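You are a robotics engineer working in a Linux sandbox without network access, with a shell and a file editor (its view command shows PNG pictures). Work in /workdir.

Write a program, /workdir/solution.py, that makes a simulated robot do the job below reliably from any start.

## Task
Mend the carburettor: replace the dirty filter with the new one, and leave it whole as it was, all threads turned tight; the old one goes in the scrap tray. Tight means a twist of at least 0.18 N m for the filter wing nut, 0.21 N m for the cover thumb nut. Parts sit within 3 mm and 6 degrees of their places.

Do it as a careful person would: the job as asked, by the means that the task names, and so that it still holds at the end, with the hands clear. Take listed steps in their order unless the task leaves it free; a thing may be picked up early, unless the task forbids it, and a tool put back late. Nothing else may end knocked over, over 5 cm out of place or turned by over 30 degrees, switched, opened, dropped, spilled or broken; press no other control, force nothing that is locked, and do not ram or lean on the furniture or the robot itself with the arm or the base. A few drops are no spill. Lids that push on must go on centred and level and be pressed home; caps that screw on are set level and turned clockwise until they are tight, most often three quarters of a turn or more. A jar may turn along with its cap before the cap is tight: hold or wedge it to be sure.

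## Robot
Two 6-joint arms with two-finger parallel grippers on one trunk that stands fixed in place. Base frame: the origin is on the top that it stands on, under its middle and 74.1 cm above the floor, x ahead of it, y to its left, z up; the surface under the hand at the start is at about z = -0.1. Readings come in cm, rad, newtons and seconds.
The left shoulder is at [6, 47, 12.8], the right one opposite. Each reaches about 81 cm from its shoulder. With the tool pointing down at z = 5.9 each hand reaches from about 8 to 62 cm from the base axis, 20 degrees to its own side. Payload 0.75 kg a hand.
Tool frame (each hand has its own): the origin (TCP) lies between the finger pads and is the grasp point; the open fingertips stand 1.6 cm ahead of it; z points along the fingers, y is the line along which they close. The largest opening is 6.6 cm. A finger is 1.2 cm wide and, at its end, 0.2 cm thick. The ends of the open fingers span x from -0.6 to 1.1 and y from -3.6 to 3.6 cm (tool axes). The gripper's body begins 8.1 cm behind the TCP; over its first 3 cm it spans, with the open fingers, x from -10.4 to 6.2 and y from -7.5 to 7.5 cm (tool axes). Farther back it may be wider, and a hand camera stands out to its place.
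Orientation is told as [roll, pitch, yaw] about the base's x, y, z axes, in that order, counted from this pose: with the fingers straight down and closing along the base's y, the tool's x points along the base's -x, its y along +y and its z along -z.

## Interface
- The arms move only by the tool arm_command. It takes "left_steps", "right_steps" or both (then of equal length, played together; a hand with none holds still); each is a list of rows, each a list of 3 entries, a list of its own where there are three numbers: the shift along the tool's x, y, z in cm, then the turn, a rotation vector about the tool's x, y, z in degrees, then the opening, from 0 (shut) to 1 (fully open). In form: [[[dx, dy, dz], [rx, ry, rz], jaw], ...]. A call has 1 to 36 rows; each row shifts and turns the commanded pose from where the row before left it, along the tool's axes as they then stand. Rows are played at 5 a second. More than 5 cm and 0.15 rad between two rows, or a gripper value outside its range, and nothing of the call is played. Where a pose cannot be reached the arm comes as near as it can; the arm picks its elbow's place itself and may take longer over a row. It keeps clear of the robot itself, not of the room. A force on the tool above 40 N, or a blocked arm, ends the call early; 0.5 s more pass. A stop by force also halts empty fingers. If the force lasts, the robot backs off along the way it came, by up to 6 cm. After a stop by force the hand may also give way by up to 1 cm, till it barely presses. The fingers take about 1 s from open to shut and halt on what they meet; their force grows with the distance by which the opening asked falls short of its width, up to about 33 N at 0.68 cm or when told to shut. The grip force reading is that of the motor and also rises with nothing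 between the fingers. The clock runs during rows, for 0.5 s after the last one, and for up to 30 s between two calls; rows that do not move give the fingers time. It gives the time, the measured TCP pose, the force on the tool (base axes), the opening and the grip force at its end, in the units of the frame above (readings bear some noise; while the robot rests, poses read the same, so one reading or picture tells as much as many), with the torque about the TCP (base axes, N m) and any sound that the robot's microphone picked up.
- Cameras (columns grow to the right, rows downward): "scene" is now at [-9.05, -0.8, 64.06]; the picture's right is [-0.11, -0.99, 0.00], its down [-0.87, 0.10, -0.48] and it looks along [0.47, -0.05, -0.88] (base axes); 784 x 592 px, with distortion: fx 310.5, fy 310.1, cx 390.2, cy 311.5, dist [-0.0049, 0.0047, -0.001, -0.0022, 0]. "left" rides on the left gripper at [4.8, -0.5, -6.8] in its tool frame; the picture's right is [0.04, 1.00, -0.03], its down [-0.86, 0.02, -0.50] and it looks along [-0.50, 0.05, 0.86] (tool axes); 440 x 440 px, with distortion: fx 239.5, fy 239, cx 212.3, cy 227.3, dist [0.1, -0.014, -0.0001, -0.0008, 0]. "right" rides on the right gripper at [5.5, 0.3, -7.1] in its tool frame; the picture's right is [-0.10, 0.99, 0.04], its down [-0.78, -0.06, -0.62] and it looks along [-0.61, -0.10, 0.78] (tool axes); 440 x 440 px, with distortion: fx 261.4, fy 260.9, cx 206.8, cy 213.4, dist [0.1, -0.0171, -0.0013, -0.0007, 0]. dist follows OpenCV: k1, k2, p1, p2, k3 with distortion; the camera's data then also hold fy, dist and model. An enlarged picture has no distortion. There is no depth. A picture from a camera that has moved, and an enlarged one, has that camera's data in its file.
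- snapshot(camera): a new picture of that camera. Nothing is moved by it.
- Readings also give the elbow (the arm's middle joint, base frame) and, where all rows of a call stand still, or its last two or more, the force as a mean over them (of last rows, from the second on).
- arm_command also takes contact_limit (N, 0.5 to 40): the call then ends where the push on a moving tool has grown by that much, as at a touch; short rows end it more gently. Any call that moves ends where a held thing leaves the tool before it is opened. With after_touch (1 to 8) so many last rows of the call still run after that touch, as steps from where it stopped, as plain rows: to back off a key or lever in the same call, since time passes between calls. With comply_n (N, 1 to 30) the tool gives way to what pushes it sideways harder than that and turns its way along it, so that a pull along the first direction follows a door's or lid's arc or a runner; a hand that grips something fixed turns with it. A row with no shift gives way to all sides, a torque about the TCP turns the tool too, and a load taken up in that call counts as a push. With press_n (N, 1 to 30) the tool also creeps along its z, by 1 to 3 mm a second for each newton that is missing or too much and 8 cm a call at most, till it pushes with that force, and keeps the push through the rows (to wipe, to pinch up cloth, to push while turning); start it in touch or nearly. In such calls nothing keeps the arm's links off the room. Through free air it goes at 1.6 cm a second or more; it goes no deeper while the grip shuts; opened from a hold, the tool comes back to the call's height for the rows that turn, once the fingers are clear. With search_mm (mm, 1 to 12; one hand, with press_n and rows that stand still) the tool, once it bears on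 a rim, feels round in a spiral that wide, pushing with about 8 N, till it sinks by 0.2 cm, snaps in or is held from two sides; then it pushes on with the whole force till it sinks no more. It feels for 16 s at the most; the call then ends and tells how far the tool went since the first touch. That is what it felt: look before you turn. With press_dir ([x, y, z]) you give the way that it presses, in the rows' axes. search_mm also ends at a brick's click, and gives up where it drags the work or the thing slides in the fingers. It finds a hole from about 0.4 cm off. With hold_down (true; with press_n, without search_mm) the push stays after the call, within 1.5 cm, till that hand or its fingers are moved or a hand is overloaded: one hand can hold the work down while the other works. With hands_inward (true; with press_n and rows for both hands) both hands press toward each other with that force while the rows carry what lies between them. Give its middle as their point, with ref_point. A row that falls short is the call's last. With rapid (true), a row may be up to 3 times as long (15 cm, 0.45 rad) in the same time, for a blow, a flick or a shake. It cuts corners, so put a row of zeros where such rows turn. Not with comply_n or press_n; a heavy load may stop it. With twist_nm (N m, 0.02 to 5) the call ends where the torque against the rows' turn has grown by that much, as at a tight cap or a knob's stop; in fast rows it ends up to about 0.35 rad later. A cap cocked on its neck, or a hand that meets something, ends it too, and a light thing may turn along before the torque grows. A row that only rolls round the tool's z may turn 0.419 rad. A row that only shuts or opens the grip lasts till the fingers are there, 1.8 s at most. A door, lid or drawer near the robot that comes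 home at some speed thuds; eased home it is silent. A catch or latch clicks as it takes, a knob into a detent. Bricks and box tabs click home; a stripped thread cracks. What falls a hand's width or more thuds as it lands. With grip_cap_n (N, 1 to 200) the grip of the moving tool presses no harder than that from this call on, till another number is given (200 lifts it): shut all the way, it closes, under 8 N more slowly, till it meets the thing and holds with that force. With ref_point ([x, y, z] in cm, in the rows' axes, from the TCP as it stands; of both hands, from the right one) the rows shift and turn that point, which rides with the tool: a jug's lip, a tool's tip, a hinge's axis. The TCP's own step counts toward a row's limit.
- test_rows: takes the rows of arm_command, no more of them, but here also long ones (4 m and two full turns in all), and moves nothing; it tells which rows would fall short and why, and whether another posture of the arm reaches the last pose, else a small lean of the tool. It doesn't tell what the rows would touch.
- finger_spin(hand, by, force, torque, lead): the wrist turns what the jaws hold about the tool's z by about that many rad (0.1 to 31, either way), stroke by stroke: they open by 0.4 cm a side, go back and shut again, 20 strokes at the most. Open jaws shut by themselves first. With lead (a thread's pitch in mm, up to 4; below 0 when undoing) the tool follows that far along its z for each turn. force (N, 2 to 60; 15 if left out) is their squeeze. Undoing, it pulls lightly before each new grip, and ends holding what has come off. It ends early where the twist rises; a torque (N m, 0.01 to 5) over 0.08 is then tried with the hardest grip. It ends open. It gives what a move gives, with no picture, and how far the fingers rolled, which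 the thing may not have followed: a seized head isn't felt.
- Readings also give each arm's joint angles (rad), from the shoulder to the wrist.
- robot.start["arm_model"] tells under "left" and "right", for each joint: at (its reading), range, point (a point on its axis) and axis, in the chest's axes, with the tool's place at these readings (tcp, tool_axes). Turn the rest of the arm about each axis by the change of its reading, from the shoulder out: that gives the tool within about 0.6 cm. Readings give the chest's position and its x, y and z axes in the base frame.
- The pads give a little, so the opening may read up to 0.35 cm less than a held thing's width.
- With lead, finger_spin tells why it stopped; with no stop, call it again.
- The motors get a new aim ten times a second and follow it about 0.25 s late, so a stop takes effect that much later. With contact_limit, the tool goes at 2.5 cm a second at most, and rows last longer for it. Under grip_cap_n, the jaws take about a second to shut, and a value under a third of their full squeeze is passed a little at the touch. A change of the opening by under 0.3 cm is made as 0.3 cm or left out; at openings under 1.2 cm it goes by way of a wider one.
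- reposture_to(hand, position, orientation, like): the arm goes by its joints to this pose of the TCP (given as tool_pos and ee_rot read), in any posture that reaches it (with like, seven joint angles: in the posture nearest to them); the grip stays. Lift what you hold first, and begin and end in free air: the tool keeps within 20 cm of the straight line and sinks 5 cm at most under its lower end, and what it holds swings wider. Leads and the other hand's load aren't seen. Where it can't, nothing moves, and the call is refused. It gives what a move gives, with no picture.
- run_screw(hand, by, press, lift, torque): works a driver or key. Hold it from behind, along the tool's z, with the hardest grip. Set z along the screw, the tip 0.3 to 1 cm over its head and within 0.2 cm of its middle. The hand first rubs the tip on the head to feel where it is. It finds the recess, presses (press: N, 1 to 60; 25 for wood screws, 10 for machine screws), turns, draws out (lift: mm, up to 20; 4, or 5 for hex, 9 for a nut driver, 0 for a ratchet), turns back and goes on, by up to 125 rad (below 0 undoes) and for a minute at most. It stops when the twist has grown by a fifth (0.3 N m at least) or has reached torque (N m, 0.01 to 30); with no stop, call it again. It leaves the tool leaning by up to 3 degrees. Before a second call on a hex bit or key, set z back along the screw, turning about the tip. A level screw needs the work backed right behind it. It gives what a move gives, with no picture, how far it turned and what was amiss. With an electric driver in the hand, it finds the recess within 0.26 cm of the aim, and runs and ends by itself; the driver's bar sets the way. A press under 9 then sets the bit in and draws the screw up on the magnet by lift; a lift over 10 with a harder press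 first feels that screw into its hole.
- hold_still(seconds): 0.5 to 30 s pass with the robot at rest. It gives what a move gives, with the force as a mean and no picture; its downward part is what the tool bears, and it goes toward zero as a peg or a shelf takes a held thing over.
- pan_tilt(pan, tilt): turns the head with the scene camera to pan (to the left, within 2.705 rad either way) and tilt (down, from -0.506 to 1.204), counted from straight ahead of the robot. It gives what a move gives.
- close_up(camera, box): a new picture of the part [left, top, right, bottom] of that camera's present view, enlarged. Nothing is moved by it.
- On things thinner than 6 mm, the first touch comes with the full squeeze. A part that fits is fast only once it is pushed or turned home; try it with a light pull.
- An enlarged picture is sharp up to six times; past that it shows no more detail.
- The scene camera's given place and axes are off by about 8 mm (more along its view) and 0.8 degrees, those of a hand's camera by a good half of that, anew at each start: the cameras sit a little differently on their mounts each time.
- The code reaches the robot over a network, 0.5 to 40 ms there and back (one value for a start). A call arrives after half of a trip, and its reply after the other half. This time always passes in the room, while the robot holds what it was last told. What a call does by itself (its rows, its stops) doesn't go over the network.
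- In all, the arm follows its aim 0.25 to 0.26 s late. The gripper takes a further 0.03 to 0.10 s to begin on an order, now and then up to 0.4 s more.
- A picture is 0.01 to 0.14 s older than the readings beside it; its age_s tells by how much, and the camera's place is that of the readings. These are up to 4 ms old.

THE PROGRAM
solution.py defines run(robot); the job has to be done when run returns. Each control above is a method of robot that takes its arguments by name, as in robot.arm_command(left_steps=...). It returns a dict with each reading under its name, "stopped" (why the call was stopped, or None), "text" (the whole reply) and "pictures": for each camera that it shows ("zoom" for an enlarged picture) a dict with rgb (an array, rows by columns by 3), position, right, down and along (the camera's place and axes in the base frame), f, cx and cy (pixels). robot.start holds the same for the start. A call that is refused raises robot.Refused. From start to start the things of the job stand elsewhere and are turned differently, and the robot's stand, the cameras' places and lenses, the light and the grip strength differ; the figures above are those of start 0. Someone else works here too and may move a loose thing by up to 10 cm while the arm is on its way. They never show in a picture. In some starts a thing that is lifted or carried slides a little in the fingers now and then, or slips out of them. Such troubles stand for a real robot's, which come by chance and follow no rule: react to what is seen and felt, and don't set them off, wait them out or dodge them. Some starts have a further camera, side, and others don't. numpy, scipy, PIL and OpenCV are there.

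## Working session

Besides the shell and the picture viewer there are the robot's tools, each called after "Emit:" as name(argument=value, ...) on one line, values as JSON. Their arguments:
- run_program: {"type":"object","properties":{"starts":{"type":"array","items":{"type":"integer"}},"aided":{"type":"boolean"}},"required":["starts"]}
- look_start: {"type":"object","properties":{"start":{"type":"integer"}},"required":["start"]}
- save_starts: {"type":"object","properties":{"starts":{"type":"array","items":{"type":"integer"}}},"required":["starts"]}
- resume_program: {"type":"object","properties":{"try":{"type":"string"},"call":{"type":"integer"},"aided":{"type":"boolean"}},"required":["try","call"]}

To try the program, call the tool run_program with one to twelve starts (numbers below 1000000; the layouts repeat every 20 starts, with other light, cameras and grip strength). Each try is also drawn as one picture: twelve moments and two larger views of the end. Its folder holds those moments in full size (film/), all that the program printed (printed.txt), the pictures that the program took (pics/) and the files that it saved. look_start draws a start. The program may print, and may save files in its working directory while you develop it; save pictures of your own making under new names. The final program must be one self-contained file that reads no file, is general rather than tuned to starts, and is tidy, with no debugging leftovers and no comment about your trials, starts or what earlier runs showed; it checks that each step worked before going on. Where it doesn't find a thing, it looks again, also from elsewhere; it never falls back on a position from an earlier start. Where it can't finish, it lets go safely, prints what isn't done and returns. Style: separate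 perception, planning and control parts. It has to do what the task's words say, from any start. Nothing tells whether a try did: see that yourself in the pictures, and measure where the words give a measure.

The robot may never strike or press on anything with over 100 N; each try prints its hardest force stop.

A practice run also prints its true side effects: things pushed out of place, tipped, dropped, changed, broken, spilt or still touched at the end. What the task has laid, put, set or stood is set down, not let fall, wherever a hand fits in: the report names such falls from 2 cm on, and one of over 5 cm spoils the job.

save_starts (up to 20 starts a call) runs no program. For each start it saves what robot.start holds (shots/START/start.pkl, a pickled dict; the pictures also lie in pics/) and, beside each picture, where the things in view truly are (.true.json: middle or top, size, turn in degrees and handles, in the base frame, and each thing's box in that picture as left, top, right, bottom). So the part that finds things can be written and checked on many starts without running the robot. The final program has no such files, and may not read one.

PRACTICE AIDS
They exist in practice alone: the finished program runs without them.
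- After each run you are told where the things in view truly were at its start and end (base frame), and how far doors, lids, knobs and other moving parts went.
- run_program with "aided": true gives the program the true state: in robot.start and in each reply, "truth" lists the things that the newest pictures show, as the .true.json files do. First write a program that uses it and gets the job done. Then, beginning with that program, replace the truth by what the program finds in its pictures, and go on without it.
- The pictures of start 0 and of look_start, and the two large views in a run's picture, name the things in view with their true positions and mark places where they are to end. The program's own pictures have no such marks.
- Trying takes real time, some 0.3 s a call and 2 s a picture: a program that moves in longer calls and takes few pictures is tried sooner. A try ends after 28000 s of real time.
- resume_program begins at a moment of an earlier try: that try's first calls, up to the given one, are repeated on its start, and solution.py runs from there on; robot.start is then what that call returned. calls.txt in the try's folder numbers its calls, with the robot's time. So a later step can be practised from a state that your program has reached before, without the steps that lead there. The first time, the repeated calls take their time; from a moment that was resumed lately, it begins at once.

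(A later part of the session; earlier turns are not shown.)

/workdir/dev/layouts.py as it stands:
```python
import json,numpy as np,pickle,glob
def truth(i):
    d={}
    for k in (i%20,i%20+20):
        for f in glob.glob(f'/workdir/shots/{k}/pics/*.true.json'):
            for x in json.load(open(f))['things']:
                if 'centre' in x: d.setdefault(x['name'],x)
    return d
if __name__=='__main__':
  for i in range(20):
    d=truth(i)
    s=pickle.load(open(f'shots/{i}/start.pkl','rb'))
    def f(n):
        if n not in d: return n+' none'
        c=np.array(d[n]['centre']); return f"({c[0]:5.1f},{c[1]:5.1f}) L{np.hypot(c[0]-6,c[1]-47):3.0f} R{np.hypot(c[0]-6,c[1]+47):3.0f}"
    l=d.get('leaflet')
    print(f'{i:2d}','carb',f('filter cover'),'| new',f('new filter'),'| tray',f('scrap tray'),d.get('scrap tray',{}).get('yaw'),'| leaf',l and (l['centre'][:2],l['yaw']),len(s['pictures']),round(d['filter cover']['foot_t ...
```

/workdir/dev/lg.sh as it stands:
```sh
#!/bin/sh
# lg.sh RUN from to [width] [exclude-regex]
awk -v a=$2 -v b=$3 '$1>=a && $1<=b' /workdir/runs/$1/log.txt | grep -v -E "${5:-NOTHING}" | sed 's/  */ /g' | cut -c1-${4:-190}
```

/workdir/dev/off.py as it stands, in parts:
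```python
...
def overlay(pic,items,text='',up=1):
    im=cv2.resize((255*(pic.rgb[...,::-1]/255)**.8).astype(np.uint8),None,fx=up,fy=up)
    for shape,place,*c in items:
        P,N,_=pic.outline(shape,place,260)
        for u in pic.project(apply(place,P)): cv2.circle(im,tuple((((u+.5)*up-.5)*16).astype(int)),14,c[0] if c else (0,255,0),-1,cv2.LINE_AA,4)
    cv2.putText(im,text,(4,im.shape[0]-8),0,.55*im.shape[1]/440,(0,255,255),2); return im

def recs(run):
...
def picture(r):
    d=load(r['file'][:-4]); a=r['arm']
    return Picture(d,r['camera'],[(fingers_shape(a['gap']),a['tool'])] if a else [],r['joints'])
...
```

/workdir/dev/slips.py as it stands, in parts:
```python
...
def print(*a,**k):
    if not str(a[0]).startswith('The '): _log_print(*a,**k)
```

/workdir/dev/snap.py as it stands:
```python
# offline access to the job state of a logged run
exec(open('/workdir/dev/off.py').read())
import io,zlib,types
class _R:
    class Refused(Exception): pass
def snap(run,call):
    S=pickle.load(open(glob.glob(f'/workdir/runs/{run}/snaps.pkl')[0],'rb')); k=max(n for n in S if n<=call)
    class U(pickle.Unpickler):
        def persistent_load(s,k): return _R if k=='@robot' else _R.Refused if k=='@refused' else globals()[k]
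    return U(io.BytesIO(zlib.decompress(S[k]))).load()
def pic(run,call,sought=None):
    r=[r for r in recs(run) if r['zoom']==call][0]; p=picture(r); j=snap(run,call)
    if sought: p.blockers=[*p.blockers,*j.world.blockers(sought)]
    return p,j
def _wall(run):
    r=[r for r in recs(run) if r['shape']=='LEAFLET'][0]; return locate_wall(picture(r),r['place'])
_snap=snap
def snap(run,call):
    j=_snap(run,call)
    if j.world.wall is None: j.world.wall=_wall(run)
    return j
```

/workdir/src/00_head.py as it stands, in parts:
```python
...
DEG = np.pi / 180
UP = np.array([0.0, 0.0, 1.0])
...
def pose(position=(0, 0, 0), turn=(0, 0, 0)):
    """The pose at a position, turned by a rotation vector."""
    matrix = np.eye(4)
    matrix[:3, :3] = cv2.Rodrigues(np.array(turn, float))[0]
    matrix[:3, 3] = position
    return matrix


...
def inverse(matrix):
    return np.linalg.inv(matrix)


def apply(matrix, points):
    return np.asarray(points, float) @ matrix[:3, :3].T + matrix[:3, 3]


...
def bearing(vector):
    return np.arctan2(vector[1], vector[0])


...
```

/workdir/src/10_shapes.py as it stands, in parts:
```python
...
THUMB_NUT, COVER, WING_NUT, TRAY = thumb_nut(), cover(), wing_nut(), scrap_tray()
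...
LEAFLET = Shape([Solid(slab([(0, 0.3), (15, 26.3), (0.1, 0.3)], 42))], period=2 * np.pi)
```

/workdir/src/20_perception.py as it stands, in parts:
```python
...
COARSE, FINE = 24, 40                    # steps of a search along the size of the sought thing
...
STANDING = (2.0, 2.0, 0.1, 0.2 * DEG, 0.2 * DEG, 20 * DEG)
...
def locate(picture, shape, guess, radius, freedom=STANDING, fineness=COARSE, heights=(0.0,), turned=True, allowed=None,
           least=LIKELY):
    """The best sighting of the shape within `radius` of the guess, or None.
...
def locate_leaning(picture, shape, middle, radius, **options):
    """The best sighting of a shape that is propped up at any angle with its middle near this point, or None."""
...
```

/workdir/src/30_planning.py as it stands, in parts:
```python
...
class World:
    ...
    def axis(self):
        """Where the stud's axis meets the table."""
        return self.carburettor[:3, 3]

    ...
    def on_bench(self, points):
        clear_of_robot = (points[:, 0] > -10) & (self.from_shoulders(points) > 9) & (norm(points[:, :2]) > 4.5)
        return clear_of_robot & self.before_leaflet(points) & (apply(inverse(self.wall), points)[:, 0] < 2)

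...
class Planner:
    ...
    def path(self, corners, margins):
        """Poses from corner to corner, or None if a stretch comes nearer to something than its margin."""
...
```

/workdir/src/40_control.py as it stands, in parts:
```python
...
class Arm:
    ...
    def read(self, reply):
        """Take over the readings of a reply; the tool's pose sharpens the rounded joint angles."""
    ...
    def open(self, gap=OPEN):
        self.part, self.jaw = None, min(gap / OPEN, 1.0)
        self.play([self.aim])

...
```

Emit:
run_program(starts=[413,414,415,416,417,418,419,420,421,423,425,428], aided=true)

```text
start 413: the program ran to its end; ended at 1676 s after 845 calls; force stops 0; side effects: none; picture: runs/062_start413/film.png
truly, at the start (base frame, cm): new filter middle [26.7, -5.1, 2.7], turned 150.0 degrees; filter cover middle [22.2, 8.0, 13.2], turned -93.0 degrees; cover thumb nut middle [22.2, 8.0, 18.7], turned 76.0 degrees; scrap tray top [12.9, -23.5, 0.2], turned -104.0 degrees; scrap tray middle [12.9, -23.5, 1.4], turned -104.0 degrees; leaflet middle [50.3, 10.4, 13.0], turned -82.0 degrees
truly, at the end (base frame, cm): new filter middle [22.2, 8.0, 11.5], turned 107.0 degrees; filter cover middle [22.2, 7.9, 13.2], turned -100.0 degrees; cover thumb nut middle [22.2, 8.0, 18.6], turned -65.0 degrees; dirty filter middle [13.1, -23.6, 3.1], turned -154.0 degrees; scrap tray top [13.0, -23.4, 0.2], turned -104.0 degrees; scrap tray middle [13.0, -23.4, 1.4], turned -104.0 degrees
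Done.
peak 22 cpu 295 ['132:thumb nut slipped', '172:cover slipped', '312:wing nut slipped', '397:new filter slipped']

start 414: the program ran to its end; ended at 1005 s after 445 calls; force stops 0; side effects: none; picture: runs/062_start414/film.png
truly, at the start (base frame, cm): new filter middle [27.3, 16.9, 2.1], turned -161.0 degrees; filter cover middle [18.8, 12.0, 12.6], turned -88.0 degrees; cover thumb nut middle [18.8, 12.0, 18.1], turned 53.0 degrees; scrap tray top [12.8, -16.4, -0.4], turned -91.0 degrees; leaflet middle [43.9, 24.7, 12.5], turned -96.0 degrees
truly, at the end (base frame, cm): new filter middle [27.3, 16.9, 2.1], turned -161.0 degrees; filter cover middle [23.0, 30.7, 3.8], turned -61.0 degrees; filter wing nut middle [18.8, 14.0, 14.6], turned 77.0 degrees; cover thumb nut middle [6.1, 29.1, 0.7], turned -170.0 degrees; dirty filter middle [18.8, 12.0, 10.9], turned -88.0 degrees; scrap tray top [12.8, -16.4, -0.4], turned -91.0 degrees; leaflet middle [43.9, 24.7, 12.5], turned -96.0 degrees
Not done: take off the wing nut; scrap the dirty filter; fit the new filter; fit the wing nut; fit the cover; fit the thumb nut; check on the dirty filter
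peak 22 cpu 252 ['129:thumb nut slipped', '335:wing nut slipped', '361:fingers missed wing nut', '377:fingers missed wing nut', '399:fingers missed wing nut', '419:fingers missed wing nut', '437:fingers missed wing nut']

start 415: the program ran to its end; ended at 1201 s after 434 calls; force stops 0; side effects: none; picture: runs/062_start415/film.png
truly, at the start (base frame, cm): new filter middle [31.8, -5.3, 2.6], turned -74.0 degrees; filter cover middle [31.4, 12.7, 13.1], turned -87.0 degrees; cover thumb nut middle [31.4, 12.7, 18.5], turned -87.0 degrees; scrap tray top [26.9, -16.8, 0.1], turned -101.0 degrees; scrap tray middle [26.9, -16.8, 1.3], turned -101.0 degrees; leaflet middle [54.3, 22.9, 13.0], turned -86.0 degrees
truly, at the end (base frame, cm): new filter middle [31.8, -5.3, 2.6], turned -74.0 degrees; filter cover middle [26.7, 36.0, 4.3], turned -60.0 degrees; filter wing nut middle [30.9, 12.5, 18.4], turned 98.0 degrees; cover thumb nut middle [18.1, 27.1, 0.5], turned 146.0 degrees; dirty filter middle [31.4, 12.7, 11.4], turned -87.0 degrees; scrap tray top [26.9, -16.8, 0.1], turned -101.0 degrees; leaflet middle [54.3, 22.9, 13.0], turned -86.0 degrees; scrap tray middle [26.9, -16.8, 1.3], turned -101.0 degrees
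Not done: take off the wing nut; scrap the dirty filter; fit the new filter; fit the wing nut; fit the cover; fit the thumb nut; check on the dirty filter
peak 22 cpu 476 ['162:cover slipped', '322:wing nut slipped', '341:wing nut is not where it was', '361:wing nut is not where it was', '381:wing nut is not where it was', '405:wing nut is not where it was', '426:wing nut is not where it was']

start 416: the program ran to its end; ended at 2862 s after 501 calls; force stops 0; side effects: af cover on the floor; picture: runs/062_start416/film.png
truly, at the start (base frame, cm): new filter middle [19.6, 5.6, 2.2], turned 162.0 degrees; filter cover middle [29.1, 10.8, 12.7], turned -94.0 degrees; cover thumb nut middle [29.1, 10.8, 18.2], turned 130.0 degrees; scrap tray top [18.4, -19.5, -0.3], turned -100.0 degrees; leaflet middle [54.9, -3.1, 12.6], turned -95.0 degrees; scrap tray middle [18.4, -19.5, 0.9], turned -100.0 degrees
truly, at the end (base frame, cm): new filter middle [19.6, 5.6, 2.2], turned 162.0 degrees; filter cover middle [3.2, 147.7, -70.4], turned -176.0 degrees; filter wing nut middle [29.1, 10.8, 14.7], turned -94.0 degrees; cover thumb nut middle [18.6, 27.0, 0.1], turned 37.0 degrees; dirty filter middle [29.1, 10.8, 11.0], turned -94.0 degrees; scrap tray top [18.4, -19.5, -0.3], turned -100.0 degrees; scrap tray middle [18.4, -19.5, 0.9], turned -100.0 degrees
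Not done: take off the cover; take off the wing nut; scrap the dirty filter; fit the new filter; fit the wing nut; fit the cover; fit the thumb nut; check on the dirty filter
peak 21 cpu 1368 ['149:cover slipped', '218:cover is not to be seen', '287:cover is not to be seen', '356:cover is not to be seen', '425:cover is not to be seen', '494:cover is not to be seen']

start 417: the program ran to its end; ended at 2985 s after 548 calls; force stops 0; side effects: af cover on the floor; picture: runs/062_start417/film.png
truly, at the start (base frame, cm): new filter middle [35.5, -17.2, 2.8], turned 143.0 degrees; filter cover middle [21.4, 1.9, 13.3], turned -92.0 degrees; cover thumb nut middle [21.4, 1.9, 18.8], turned -29.0 degrees; scrap tray top [13.5, -28.6, 0.3], turned -104.0 degrees; scrap tray middle [13.5, -28.6, 1.5], turned -104.0 degrees
truly, at the end (base frame, cm): new filter middle [35.5, -17.2, 2.8], turned 143.0 degrees; filter wing nut middle [21.4, 1.9, 15.4], turned 115.0 degrees; cover thumb nut middle [14.7, 24.4, 0.7], turned -43.0 degrees; dirty filter middle [21.4, 1.9, 11.6], turned -92.0 degrees; scrap tray top [13.5, -28.6, 0.3], turned -104.0 degrees; scrap tray middle [13.5, -28.6, 1.5], turned -104.0 degrees
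Not done: take off the cover; take off the wing nut; scrap the dirty filter; fit the new filter; fit the wing nut; fit the cover; fit the thumb nut; check on the dirty filter
peak 20 cpu 1439 ['151:cover slipped', '228:cover is not to be seen', '306:cover is not to be seen', '384:cover is not to be seen', '462:cover is not to be seen', '540:cover is not to be seen']

start 418: the program ran to its end; ended at 2609 s after 1016 calls; force stops 0; side effects: none; picture: runs/062_start418/film.png
truly, at the start (base frame, cm): new filter middle [36.8, 0.6, 2.2], turned 41.0 degrees; filter cover middle [32.1, 12.5, 12.7], turned -87.0 degrees; cover thumb nut middle [32.1, 12.5, 18.1], turned 69.0 degrees; scrap tray top [27.5, -17.9, -0.3], turned -93.0 degrees; leaflet middle [60.4, 11.3, 12.5], turned -76.0 degrees; scrap tray middle [27.5, -17.9, 0.9], turned -93.0 degrees
truly, at the end (base frame, cm): new filter middle [32.0, 12.4, 11.0], turned 30.0 degrees; filter cover middle [32.0, 12.5, 12.7], turned -24.0 degrees; cover thumb nut middle [32.1, 12.5, 18.1], turned -6.0 degrees; dirty filter middle [28.0, -17.9, 2.6], turned -90.0 degrees; scrap tray top [27.6, -18.1, -0.3], turned -93.0 degrees; scrap tray middle [27.6, -18.1, 0.9], turned -93.0 degrees
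Done.
peak 23 cpu 1026 ['194:cover slipped', '335:wing nut slipped', '351:dirty filter slipped', '494:wing nut is not where it was', '540:wing nut is not where it was', '572:wing nut slipped']

start 419: the program ran to its end; ended at 2398 s after 1118 calls; force stops 0; side effects: none; picture: runs/062_start419/film.png
truly, at the start (base frame, cm): new filter middle [19.4, -3.6, 2.2], turned 98.0 degrees; filter cover middle [24.0, 9.4, 12.7], turned -91.0 degrees; cover thumb nut middle [24.0, 9.4, 18.2], turned 120.0 degrees; scrap tray top [16.3, -22.4, -0.3], turned -105.0 degrees; scrap tray middle [16.3, -22.4, 0.9], turned -105.0 degrees; leaflet middle [52.0, 0.4, 12.5], turned -86.0 degrees
truly, at the end (base frame, cm): new filter middle [24.1, 9.3, 11.0], turned 109.0 degrees; filter cover middle [11.4, 23.5, 3.9], turned -104.0 degrees; filter wing nut middle [23.8, 29.3, -0.1], turned 65.0 degrees; cover thumb nut middle [21.7, 50.8, 0.1], turned 167.0 degrees; dirty filter middle [16.4, -21.2, 2.6], turned -136.0 degrees; scrap tray top [16.4, -22.3, -0.3], turned -105.0 degrees; scrap tray middle [16.4, -22.3, 0.9], turned -105.0 degrees
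Not done: fit the wing nut; fit the cover; fit the thumb nut; check on the dirty filter
peak 22 cpu 1070 ['114:thumb nut slipped', '313:wing nut slipped', '422:wing nut slipped', '563:wing nut cannot be got hold of', '698:wing nut cannot be got hold of', '831:wing nut cannot be got hold of', '967:wing nut cannot be got hold of', '1109:wing nut cannot be got hold of']

start 420: the program ran to its end; ended at 1389 s after 855 calls; force stops 0; side effects: none; picture: runs/062_start420/film.png
truly, at the start (base frame, cm): new filter middle [17.5, 2.0, 2.8], turned 49.0 degrees; filter cover middle [30.7, 7.7, 13.3], turned -93.0 degrees; cover thumb nut middle [30.7, 7.7, 18.8], turned 178.0 degrees; scrap tray top [23.3, -22.6, 0.3], turned -91.0 degrees; scrap tray middle [23.3, -22.6, 1.5], turned -91.0 degrees; leaflet middle [47.5, 7.2, 13.2], turned -96.0 degrees
truly, at the end (base frame, cm): filter cover middle [30.7, 7.6, 13.3], turned -160.0 degrees; cover thumb nut middle [30.7, 7.7, 18.7], turned 80.0 degrees; dirty filter middle [22.6, -22.4, 3.2], turned -174.0 degrees; scrap tray top [23.3, -22.6, 0.3], turned -91.0 degrees; scrap tray middle [23.3, -22.6, 1.5], turned -91.0 degrees
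Done.
peak 21 cpu 95 ['162:cover slipped', '355:dirty filter slipped', '447:wing nut slipped']

start 421: the program ran to its end; ended at 1218 s after 762 calls; force stops 0; side effects: none; picture: runs/062_start421/film.png
truly, at the start (base frame, cm): new filter middle [32.0, -2.8, 2.4], turned 103.0 degrees; filter cover middle [27.9, 12.6, 12.9], turned -83.0 degrees; cover thumb nut middle [27.9, 12.6, 18.5], turned 136.0 degrees; scrap tray top [25.8, -15.5, -0.1], turned -65.0 degrees; scrap tray middle [25.8, -15.5, 1.1], turned -65.0 degrees; leaflet middle [49.1, 25.4, 12.8], turned -79.0 degrees
truly, at the end (base frame, cm): new filter middle [28.0, 12.6, 11.2], turned 148.0 degrees; filter cover middle [28.0, 12.6, 12.9], turned -83.0 degrees; cover thumb nut middle [27.9, 12.6, 18.3], turned 116.0 degrees; dirty filter middle [26.5, -15.8, 2.8], turned -98.0 degrees; scrap tray top [25.8, -15.6, -0.1], turned -65.0 degrees; leaflet middle [49.1, 25.4, 12.8], turned -79.0 degrees; scrap tray middle [25.8, -15.6, 1.1], turned -65.0 degrees
Done.
peak 22 cpu 43

start 423: the program ran to its end; ended at 1480 s after 690 calls; force stops 0; side effects: af old was dropped, not set down; picture: runs/062_start423/film.png
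truly, at the start (base frame, cm): new filter middle [20.4, 6.4, 2.2], turned 52.0 degrees; filter cover middle [30.2, 13.1, 12.7], turned -85.0 degrees; cover thumb nut middle [30.2, 13.1, 18.1], turned -85.0 degrees; scrap tray top [32.5, -11.8, -0.3], turned -171.0 degrees; leaflet middle [53.0, 1.7, 12.6], turned -88.0 degrees; scrap tray middle [32.5, -11.8, 0.9], turned -171.0 degrees
truly, at the end (base frame, cm): new filter middle [30.2, 13.0, 11.0], turned 109.0 degrees; filter cover middle [30.2, 13.1, 12.7], turned -86.0 degrees; cover thumb nut middle [35.8, 53.8, 0.8], turned 45.0 degrees; dirty filter middle [32.2, -11.5, 2.6], turned -67.0 degrees; scrap tray top [32.7, -11.8, -0.3], turned -171.0 degrees
Not done: fit the thumb nut; check on the dirty filter
peak 23 cpu 380 ['136:thumb nut slipped', '353:dirty filter slipped', '450:wing nut slipped', '668:thumb nut is out of reach', '675:thumb nut is out of reach', '678:thumb nut is out of reach', '681:thumb nut is out of reach', '684:thumb nut is out of reach', '687:thumb nut is out of reach']

start 425: the program ran to its end; ended at 1385 s after 824 calls; force stops 0; side effects: af old was dropped, not set down; picture: runs/062_start425/film.png
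truly, at the start (base frame, cm): new filter middle [30.7, -8.7, 2.6], turned 88.0 degrees; filter cover middle [28.4, 9.1, 13.1], turned -89.0 degrees; cover thumb nut middle [28.4, 9.1, 18.7], turned 148.0 degrees; scrap tray top [20.7, -21.4, 0.1], turned -95.0 degrees; scrap tray middle [20.7, -21.4, 1.3], turned -95.0 degrees; leaflet middle [60.2, 0.6, 13.0], turned -86.0 degrees
truly, at the end (base frame, cm): new filter middle [28.5, 9.1, 11.4], turned 91.0 degrees; filter cover middle [28.4, 9.0, 13.1], turned -89.0 degrees; cover thumb nut middle [28.4, 9.1, 18.5], turned 124.0 degrees; dirty filter middle [20.5, -21.4, 3.0], turned -140.0 degrees; scrap tray top [20.7, -21.4, 0.1], turned -95.0 degrees; scrap tray middle [20.7, -21.4, 1.3], turned -95.0 degrees
Done.
peak 25 cpu 132 ['319:wing nut slipped', '345:dirty filter slipped', '391:new filter slipped']

start 428: the program ran to its end; ended at 445 s after 232 calls; force stops 0; side effects: none; picture: runs/062_start428/film.png
truly, at the start (base frame, cm): new filter middle [37.3, -25.4, 2.6], turned -153.0 degrees; filter cover middle [29.7, -1.1, 13.1], turned -96.0 degrees; cover thumb nut middle [29.7, -1.1, 18.6], turned -146.0 degrees; scrap tray top [18.4, -30.8, 0.1], turned -106.0 degrees; scrap tray middle [18.4, -30.8, 1.3], turned -106.0 degrees
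truly, at the end (base frame, cm): new filter middle [37.3, -25.4, 2.6], turned -153.0 degrees; filter cover middle [15.9, -12.0, 4.3], turned -63.0 degrees; filter wing nut middle [29.7, -1.1, 15.2], turned -96.0 degrees; cover thumb nut middle [15.4, -15.5, 8.1], turned -23.0 degrees; dirty filter middle [29.7, -1.1, 11.4], turned -96.0 degrees; scrap tray top [18.4, -30.8, 0.1], turned -106.0 degrees; scrap tray middle [18.4, -30.8, 1.3], turned -106.0 degrees
Not done: take off the wing nut; scrap the dirty filter; fit the new filter; fit the wing nut; fit the cover; fit the thumb nut; check on the dirty filter
peak 19 cpu 70 ['147:thumb nut slipped', '184:no room to turn wing nut', '192:no room to turn wing nut', '200:no room to turn wing nut', '208:no room to turn wing nut', '216:no room to turn wing nut', '224:no room to turn wing nut']
```

```bash
cd /workdir && sh dev/lg.sh 062_start419 422 505 230 'none$|TRAY|THUMB|NEW|COVER|DIRTY|look_over|put_on|anchor|WING_NUT 0.4|back_off' | cut -c1-190 | head -34; echo; sh dev/lg.sh 062_start423 353 385 170 'none$|TRAY|THUMB|NEW|COVER|WING|look_over|anchor|back_off' | head -14;  grep THUMB_NUT runs/062_start423/log.txt | grep -v none | awk '$1>136' | cut -c1-170 | head -12; cat runs/062_start423/printed.txt | head -5; ls runs/062_start423
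```

```text
 422 800 !! travel Dropped the wing nut slipped from the fingers <T wing [31.3, 18.8, -0.1] y59 t127>
 432 816 locate[4.7s] #432 WING_NUT 0.71 d [10.6 -5.93 -0.] [31.5 19.52 0.23] yaw 59 lean [43.52 -24.15] v
 432 816 fetch wing nut Site[25.02 10.07 13.72] y0 (left)
 432 816 take Pick(wing nut w3.65 y-31 t-30)
 434 860 locate[0.8s] #434 WING_NUT 0.52 d [0.1 0.77 -0.11] [31.5 19.94 0.12] yaw 58 lean [43.77 -25.48] v
 439 886 . settle (3) | l [7.29 9.5 2.13] y-32 t -30.2 F [-2.7 2.8 0.5] M -0.05 gap 6.59 <T leafl [52.4, 0.3, 12.5] y-86 t0>
 447 892 . lower (8) True | l [7.42 9.21 0.68] y-32 t -29.6 F [1.8 -1.7 10.2] M -0.03 gap 6.59 <T leafl [53.0, 0.2, 12.5] y-87 t0>
 449 895 . shut (1) | l [7.42 9.22 0.74] y-32 t -29.6 F [-2.9 2.6 0.1] M 0.00 gap 3.70 <T wing [31.2, 18.7, -0.1] y59 t127>
 450 897 set_down Site[27. 30. -0.88] tip 90 y-39 <T wing [31.3, 18.7, 2.7] y59 t127>
 452 900 locate[0.1s] #452 WING_NUT 0.54 d [-0.03 -0.12 -0.22] [26.32 30.41 2.61] yaw 52 lean [52.33 -37.67] HOLD [1.08 -0.05 1.45] yaw 88 lean [-84.02 1.67] <T wing [26.3, 29.3, 3.0] y51 t9
 464 908 . lower (12) True | l [2.4 19.6 0.78] y-40 t 6.3 F [0.8 -0.7 9.9] M -0.05 gap 3.70 foot [1.6 20.22 0.11] <T wing [26.6, 29.2, -0.1] y50 t127>
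 467 912 take Pick(wing nut w3.65 y-39 t-45)
 469 915 locate[0.8s] #469 WING_NUT 0.58 d [0.09 0.48 -0.1] [26.67 30.25 0.14] yaw 52 lean [40.69 -30.96] v
 469 915 take Pick(wing nut w3.65 y-38 t-45)
 471 935 locate[0.8s] #471 WING_NUT 0.57 d [0.19 0.46 -0.12] [26.72 30.28 0.11] yaw 54 lean [41.5 -29.64] v
 474 957 . settle (1) | l [2.54 19.55 1.93] y-37 t -44.8 F [5.4 -5. -3.] M -0.07 gap 6.59
 480 961 . lower (6) True | l [2.5 19.58 0.65] y-37 t -44.8 F [4.6 -2. 9.7] M -0.10 gap 6.56
 482 964 . shut (1) | l [2.51 19.57 0.65] y-37 t -44.8 F [-0.8 0.2 1.2] M -0.01 gap 3.70
 483 966 set_down Site[24. 30. -0.88] tip 90 y-23 <T wing [26.8, 29.1, 2.8] y50 t126>
 485 970 locate[0.1s] #485 WING_NUT 0.59 d [0.01 -0.04 -0.21] [23.34 30.22 2.81] yaw 65 lean [64.94 -25.06] HOLD [0.91 0. 1.58] yaw 91 lean [-79.14 -1.27] v <T wing [23.4, 29.3, 3.2] y63 t92
 496 978 . lower (11) True | l [-0.58 19.79 0.7] y-22 t -10.3 F [2.2 -0.1 11.5] M -0.01 gap 3.70 foot [-1.52 20.17 0.19] <T wing [23.7, 29.3, -0.1] y65 t121>
 499 982 take Pick(wing nut w3.65 y-23 t-45) <T wing [23.8, 29.2, -0.1] y64 t127>
 501 985 locate[0.9s] #501 WING_NUT 0.58 d [0.18 0.25 -0.08] [23.76 30.16 0.16] yaw 63 lean [48. -21.54] v
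 501 985 take Pick(wing nut w3.65 y-26 t-45)
 503 1006 locate[1.0s] #503 WING_NUT 0.54 d [0.03 0.29 -0.1] [23.73 30.14 0.14] yaw 64 lean [47.98 -21.4] v
 505 1032 . settle (0) | l [-0.33 19.61 1.95] y-26 t -44.9 F [5.2 -2.8 -2.3] M -0.01 gap 6.59

 353 908 SOUND heard: thud <T dirty [30.2, 13.2, 22.1] y-85 t0>
 353 908 !! travel Dropped the dirty filter slipped from the fingers <T dirty [36.4, -12.8, 2.6] y-92 t0> <T scrap [32.7, -11.8, 0.9] y-171 t0>
 363 924 scrap dirty filter
 364 924 locate[0.9s] #364 DIRTY_FILTER 0.73 d [4.13 -1.34 -0.02] [36.44 -11.86 -0.68] yaw 3 lean [0.23 -0.7]
 364 924 fetch dirty filter Site[32.49 -10.71 -0.35] y0 (left, right)
 364 924 take Pick(dirty filter w5.5 y49 t0)
 367 945 locate[0.1s] #367 DIRTY_FILTER 0.95 d [0.28 -0.08 0.48] [36.74 -11.97 -0.18] yaw -2 lean [-0.24 -0.03]
 367 945 locate[0.1s] #367 DIRTY_FILTER 0.82 d [0.26 -0.08 0.48] [36.71 -11.97 5.62] yaw -179 lean [0.3 -0.01] v
 369 949 . settle (0) | r [6.39 -25.72 4.92] y49 t 0.1 F [1.3 1.9 2.7] M -0.09 gap 6.60
 370 950 . shut (1) | r [6.34 -25.9 4.67] y49 t -0.4 F [-0.6 1. 4.6] M -0.10 gap 5.41 <T dirty [36.3, -12.8, 2.6] y-92 t0>
 373 955 locate[0.1s] #373 DIRTY_FILTER 0.95 d [-0.08 0.04 0.01] [32.51 -10.63 4.08] yaw 23 lean [-0.27 0.22] HOLD [-0.15 0.1 5.08] yaw -129 lean [0.58 0.2] v <T dirty [3
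 374 955 set_down Site[32.49 -10.71 -0.35] y74
 376 957 locate[0.1s] #376 DIRTY_FILTER 0.95 d [0.03 0. -0.01] [32.56 -10.67 4.02] yaw 22 lean [-0.22 0.2] HOLD [-0.16 0.08 5.09] yaw -127 lean [0.61 0.13] v <T dirty [32
 155  332  locate[5.6s] #155 THUMB_NUT 0.41 d [-7.36 5.2 -0.02] [0.36 5.49 0.91] yaw 101 lean [-10.59 79.29]
 162  449  locate[5.2s] #162 THUMB_NUT 0.41 d [8.47 6.81 -0.01] [16.2 42.2 0.92] yaw 148 lean [-58.85 31.14]
 168  500  locate[5.3s] #168 THUMB_NUT 0.50 d [-6.11 10.24 -0.] [36.71 10.53 0.93] yaw 98 lean [13.76 -76.24] v
 177  567  locate[7.5s] #177 THUMB_NUT 0.40 d [4.02 11.3 0.01] [29.29 -5.96 0.93] yaw 25 lean [10.49 -79.51] v
 183  640   locate[11.1s] #183 THUMB_NUT 0.51 d [1.21 0.36 0.67] [29.84 -6.39 1.6] yaw 100 lean [-10.66 79.12]
Not done: fit the thumb nut; check on the dirty filter
peak 23 cpu 380 ['136:thumb nut slipped', '353:dirty filter slipped', '450:wing nut slipped', '668:thumb nut is out of reach', '675:thumb nut is out of reach', '678:thumb nut is out of reach', '681:thumb nut is out of reach', '684:thumb nut is out of reach', '687:thumb nut is out of reach']
calls.txt
film
film.png
log.txt
pics
plays.pkl
printed.txt
recs.pkl
snaps.pkl
solution.py
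```

```bash
cd /workdir && X='none$|TRAY|NEW|COVER|DIRTY|look_over|put_on|anchor|back_off|take_off|fetch'; sh dev/lg.sh 062_start414 335 362 230 "$X|THUMB" | cut -c1-150 | head -30; echo; sh dev/lg.sh 062_start415 322 342 150 "$X|THUMB" | head -20; echo;  sh dev/lg.sh 062_start428 147 166 150 "$X" | head -12; echo; sh dev/lg.sh 062_start425 345 385 150 'none$|TRAY|NEW|COVER|THUMB|WING|look_over|put_on|anchor|back_off|take_off|fetch|locate' | head -12
```

```text
 335 741 !! travel Dropped the wing nut slipped from the fingers <T wing [18.2, 13.8, 14.6] y40 t0>
 344 751 locate[4.5s] #344 WING_NUT 0.40 d [3.09 3.94 0.] [20.72 17.79 0.25] yaw -147 lean [-32.7 57.3]
 344 751 find_on_stud wing nut
 350 790 locate[0.5s] #350 WING_NUT 0.39 d [0.12 0.13 -0.25] [19.35 11.7 13.81] yaw 57 lean [-0.01 0.01]
 350 790 unscrew wing nut
 356 802 locate[0.4s] #356 WING_NUT 0.39 d [0.14 0.19 -0.06] [19.37 11.75 13.99] yaw 58 lean [-0.01 0.01]
 358 804 . roll (1) False | l [-0.11 -0.03 20.41] y-100 t -0.1 F [-1.2 2.8 0.] M -0.04 gap 5.26
 360 807 . settle (1) | l [-0. -0.03 15.4] y-100 t -0.1 F [-0.6 0.8 1.3] M -0.05 gap 5.26
 361 813 . shut (1) | l [-0.03 -0.07 15.38] y-99 t -0.1 F [-0.2 -3. 5.7] M -0.05 gap 0.86 <T wing [18.7, 13.8, 14.6] y78 t1>
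 361 813 !! clasp Trouble the fingers missed the wing nut

 322 564 !! travel Dropped the wing nut slipped from the fingers <T wing [30.9, 12.5, 18.4] y98 t44>
 331 575 locate[5.5s] #331 WING_NUT 0.44 d [5.75 -5.69 -0.01] [34.31 6.71 0.99] yaw -88 lean [-54.54 -1.94] v
 331 575 find_on_stud wing nut
 337 606 find_askew wing nut
 339 613 locate[2.2s] #339 WING_NUT 0.76 d [0.2 -0.66 3.86] [31. 11.8 17.6] yaw -90 lean [-37.92 -7.72]
 339 613 locate[2.6s] #339 WING_NUT 0.68 d [-0.31 -0.84 3.47] [30.27 11.62 18.5] yaw 88 lean [41.56 4.69] v
 339 613 locate[2.6s] #339 WING_NUT 0.62 d [-0.6 -0.86 3.36] [30.2 11.6 18.58] yaw -161 lean [38.58 9.83] v
 339 613 take Pick(wing nut w1.42 y12 t45)
 341 650 !! take Trouble the wing nut is not where it was

 147 288 !! travel Dropped the thumb nut slipped from the fingers <T thumb [27.4, -3.8, 16.9] y-56 t0>
 154 300 locate[6.1s] #154 THUMB_NUT 0.44 d [8.39 -1.5 0.] [33.13 -6.12 1.42] yaw 83 lean [-4.93 -85.06] v
 154 300 find_on_stud thumb nut
 157 318 locate[0.1s] #157 THUMB_NUT none <T wing [29.7, -1.1, 15.2] y-96 t0> <T dirty [29.7, -1.1, 11.4] y-96 t0>
 161 323 find_askew thumb nut
 164 332 locate[2.4s] #164 THUMB_NUT 0.78 d [-2.91 -2.64 -0.27] [25.72 -3.64 16.77] yaw -154 lean [1.14 1.47]
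 164 332 take Pick(cover w3.9 y44 t10)

 345 628 SOUND heard: thud <T dirty [28.5, 9.0, 22.5] y-90 t0>
 345 628 !! travel Dropped the dirty filter slipped from the fingers <T dirty [20.5, -21.3, 3.0] y-139 t0>
 354 638 scrap dirty filter
 355 638 take Pick(dirty filter w5.5 y22 t0)
 359 655 . settle (0) | r [-7.54 -30.32 4.72] y22 t -0.2 F [1. 0.3 3.] M 0.12 gap 6.58
 360 657 . shut (1) | r [-7.64 -30.28 4.61] y22 t -0.1 F [1.7 2. 3.] M -0.03 gap 5.42 <T dirty [20.5, -21.2, 3.0] y-139 t0>
 364 660 set_down Site[19.91 -21.39 0.01] y21
 377 669 . lower (11) True | r [-7.6 -30.56 4.6] y21 t 0.2 F [-2.8 -1.4 10.9] M 0.04 gap 5.40 foot [-7.6 -30.37 0.34] <T dirty [20.5, -21.5, 3.0] y-14
 383 681 take Pick(new filter w5.5 y-67 t10)
```

```bash
cd /workdir && cat > /tmp/v.py <<'E'
exec(open('/workdir/dev/snap.py').read())
ims=[]
p,j=pic('062_start415',341,WING_NUT); w=j.world; g=w.places[WING_NUT]; m=apply(g,WING_NUT.shape.middle); print(m,w.axis,w.on_bench(m[None]))
s=locate_leaning(p,WING_NUT.shape,m,2,least=.2); print(s and (s.score,apply(s.place,WING_NUT.shape.middle),s.place[:3,2]))
ims.append(overlay(p,[(WING_NUT.shape,g,(0,0,255))]+([(WING_NUT.shape,s.place)] if s else [])))
p,j=pic('062_start419',471,WING_NUT); g=j.world.places[WING_NUT]
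s=locate_leaning(p,WING_NUT.shape,apply(g,WING_NUT.shape.middle),2,least=.2); print(s and (s.score,apply(s.place,WING_NUT.shape.middle),s.place[:3,2]),apply(g,WING_NUT.shape.middle))
ims.append(overlay(p,[(WING_NUT.shape,s.place)]))
cv2.imwrite('/tmp/m.png',np.hstack([cv2.resize(i,(500,500)) for i in ims]))
import re
from layouts import truth
for run in sorted(glob.glob('/workdir/runs/04[67]*'))[:20]:
    n=int(run[-3:]); j=snap(os.path.basename(run),120); w=j.world; T=truth(n%20)
    d=np.array(T['leaflet']['centre'])-T['filter cover']['centre'] if 'leaflet' in T else None
    if d is not None: print(apply(inverse(w.leaflet),w.axis+13.4*UP+d).round(1),end=' ')
E
python /tmp/v.py
```

```text
[30.48 11.68 18.26] [31.23 12.45 -0.12] [ True]
(np.float64(0.5475591915828445), array([31.35, 12.5 , 17.9 ]), array([ 0.64,  0.34, -0.69]))
(np.float64(0.605456794841984), array([27.21, 29.91, -0.64]), array([ 0.65, -0.52, -0.56])) [27.23 29.81 -0.33]
[ 9.8  0.2 13. ] [ 9.4  0.2 13.4] [ 8.1 -0.2 15.6] [ 8.9  0.3 14.2] [10.7  0.3 12.7] [10.3  0.9 12.4] [10.1  0.6 12.7] [ 8.7  0.1 15.1] [ 9.   0.2 13.8] [10.3  0.4 12. ] [ 9.2  0.2 13.2] [10.1  0.5 12.8] [ 8.9  0.1 14.4] [10.4  0.8 13.1] [ 8.6  0.4 14.8] [10.3 -0.2 12.4] [ 9.6  0.2 13.2] [ 9.7  0.4 14.2] 
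```

View /tmp/m.png

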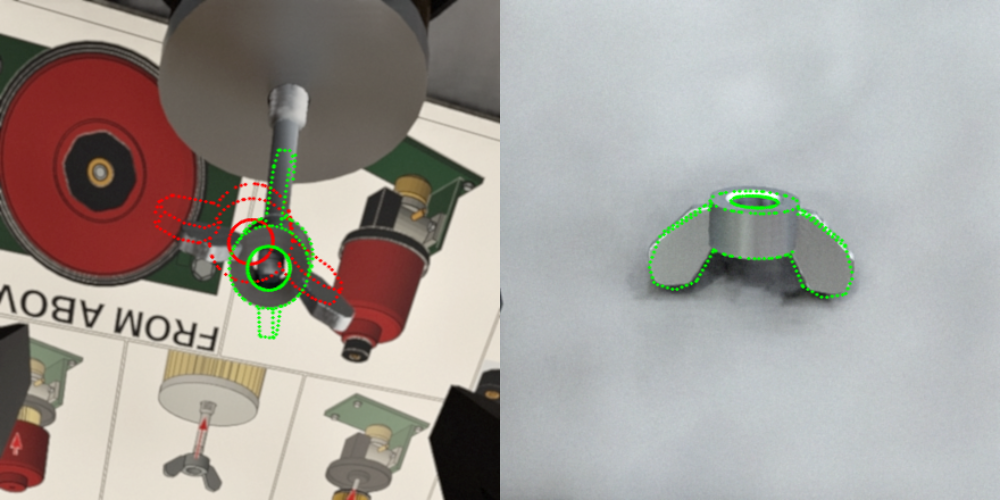

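```bash
cd /workdir && cat > /tmp/v.py <<'E'
exec(open('/workdir/dev/snap.py').read())
from layouts import truth
n_=np.array([.866,0,-.5])
for run in sorted(glob.glob('/workdir/runs/04[67]*'))[:20]+sorted(glob.glob('/workdir/runs/062*')):
    n=int(run[-3:]); b=os.path.basename(run); j=snap(b,120); w=j.world; T=truth(n%20)
    if 'leaflet' not in T: continue
    t=w.axis+13.4*UP+np.array(T['leaflet']['centre'])-T['filter cover']['centre']
    r=[r for r in recs(b) if r['shape']=='LEAFLET'][0]; r['camera']=pose(j.scene.shift)@r['camera']; p=picture(r)
    L=w.leaflet; ray=L[:3,3]-p.eye; A=pose(L[:3,3]+ray*(w.axis[2]-L[2,3])/ray[2],bearing(L[:,0])*UP)
    B=locate(p,LEAFLET,A,3,STANDING,FINE,turned=False)
    e=lambda m:round(apply(inverse(m),t)@n_-1.45,1)
    print(n,'z',round(L[2,3]-w.axis[2],1),'pitch',round(L[0,2]/DEG,1),'|',e(L),e(A),B and e(B.place),round(r['score'],2),B and round(B.score,2),end=' ;; ')
E
python /tmp/v.py
```

```text
201 z 0.2 pitch -0.3 | 0.5 0.2 0.2 0.9 0.89 ;; 202 z -0.2 pitch 0.3 | -0.1 0.2 0.1 0.98 0.98 ;; 203 z -2.1 pitch 0.9 | -2.2 0.6 0.6 0.9 0.48 ;; 204 z -0.9 pitch 0.1 | -0.9 0.3 0.3 0.9 0.78 ;; 205 z 0.8 pitch 0.8 | 1.5 0.7 0.9 0.98 0.97 ;; 206 z 1.0 pitch 0.1 | 1.3 0.2 0.9 0.98 0.69 ;; 207 z 0.6 pitch 0.2 | 0.9 0.2 0.4 0.98 0.98 ;; 209 z -1.7 pitch 0.8 | -1.5 0.7 0.3 0.98 0.78 ;; 210 z -0.7 pitch -0.8 | -0.6 -0.1 -0.2 0.98 0.97 ;; 211 z 1.1 pitch 0.0 | 1.5 -0.1 -0.1 0.93 0.74 ;; 212 z 0.0 pitch -0.0 | -0.1 -0.1 -0.2 0.99 0.98 ;; 213 z 0.5 pitch 0.7 | 0.9 0.5 0.7 0.98 0.98 ;; 214 z -1.1 pitch 0.4 | -0.9 0.3 0.2 0.98 0.91 ;; 215 z 0.2 pitch 0.1 | 1.0 0.8 0.6 0.75 0.6 ;; 216 z -0.9 pitch 3.8 | -1.4 0.8 0.8 0.87 0.58 ;; 218 z 0.9 pitch 0.6 | 1.3 0.2 1.0 0.92 0.7 ;; 219 z -0.0 pitch 0.1 | 0.3 0.3 0.2 0.98 0.98 ;; 220 z -0.7 pitch 1.1 | -0.1 1.0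 0.9 0.92 0.83 ;; 413 z -1.2 pitch 0.6 | -1.0 0.6 0.5 0.98 0.7 ;; 414 z -0.9 pitch 0.8 | -0.6 0.5 0.2 0.98 0.91 ;; 415 z 0.6 pitch 0.4 | 1.2 0.6 0.5 0.91 0.89 ;; 416 z 0.1 pitch 0.7 | 0.2 0.4 0.3 0.98 0.97 ;; 418 z -1.1 pitch -0.0 | -1.0 0.4 0.4 0.92 0.84 ;; 419 z -1.3 pitch 1.3 | -0.9 1.0 1.0 0.98 0.64 ;; 420 z 0.0 pitch 0.9 | 0.3 0.5 0.5 0.92 0.92 ;; 421 z -0.4 pitch 0.6 | 0.2 0.9 0.8 0.9 0.9 ;; 423 z -1.0 pitch 0.1 | -0.8 0.4 0.4 0.9 0.75 ;; 425 z -0.4 pitch 0.9 | -0.0 0.8 0.6 0.99 0.98 ;; 
```

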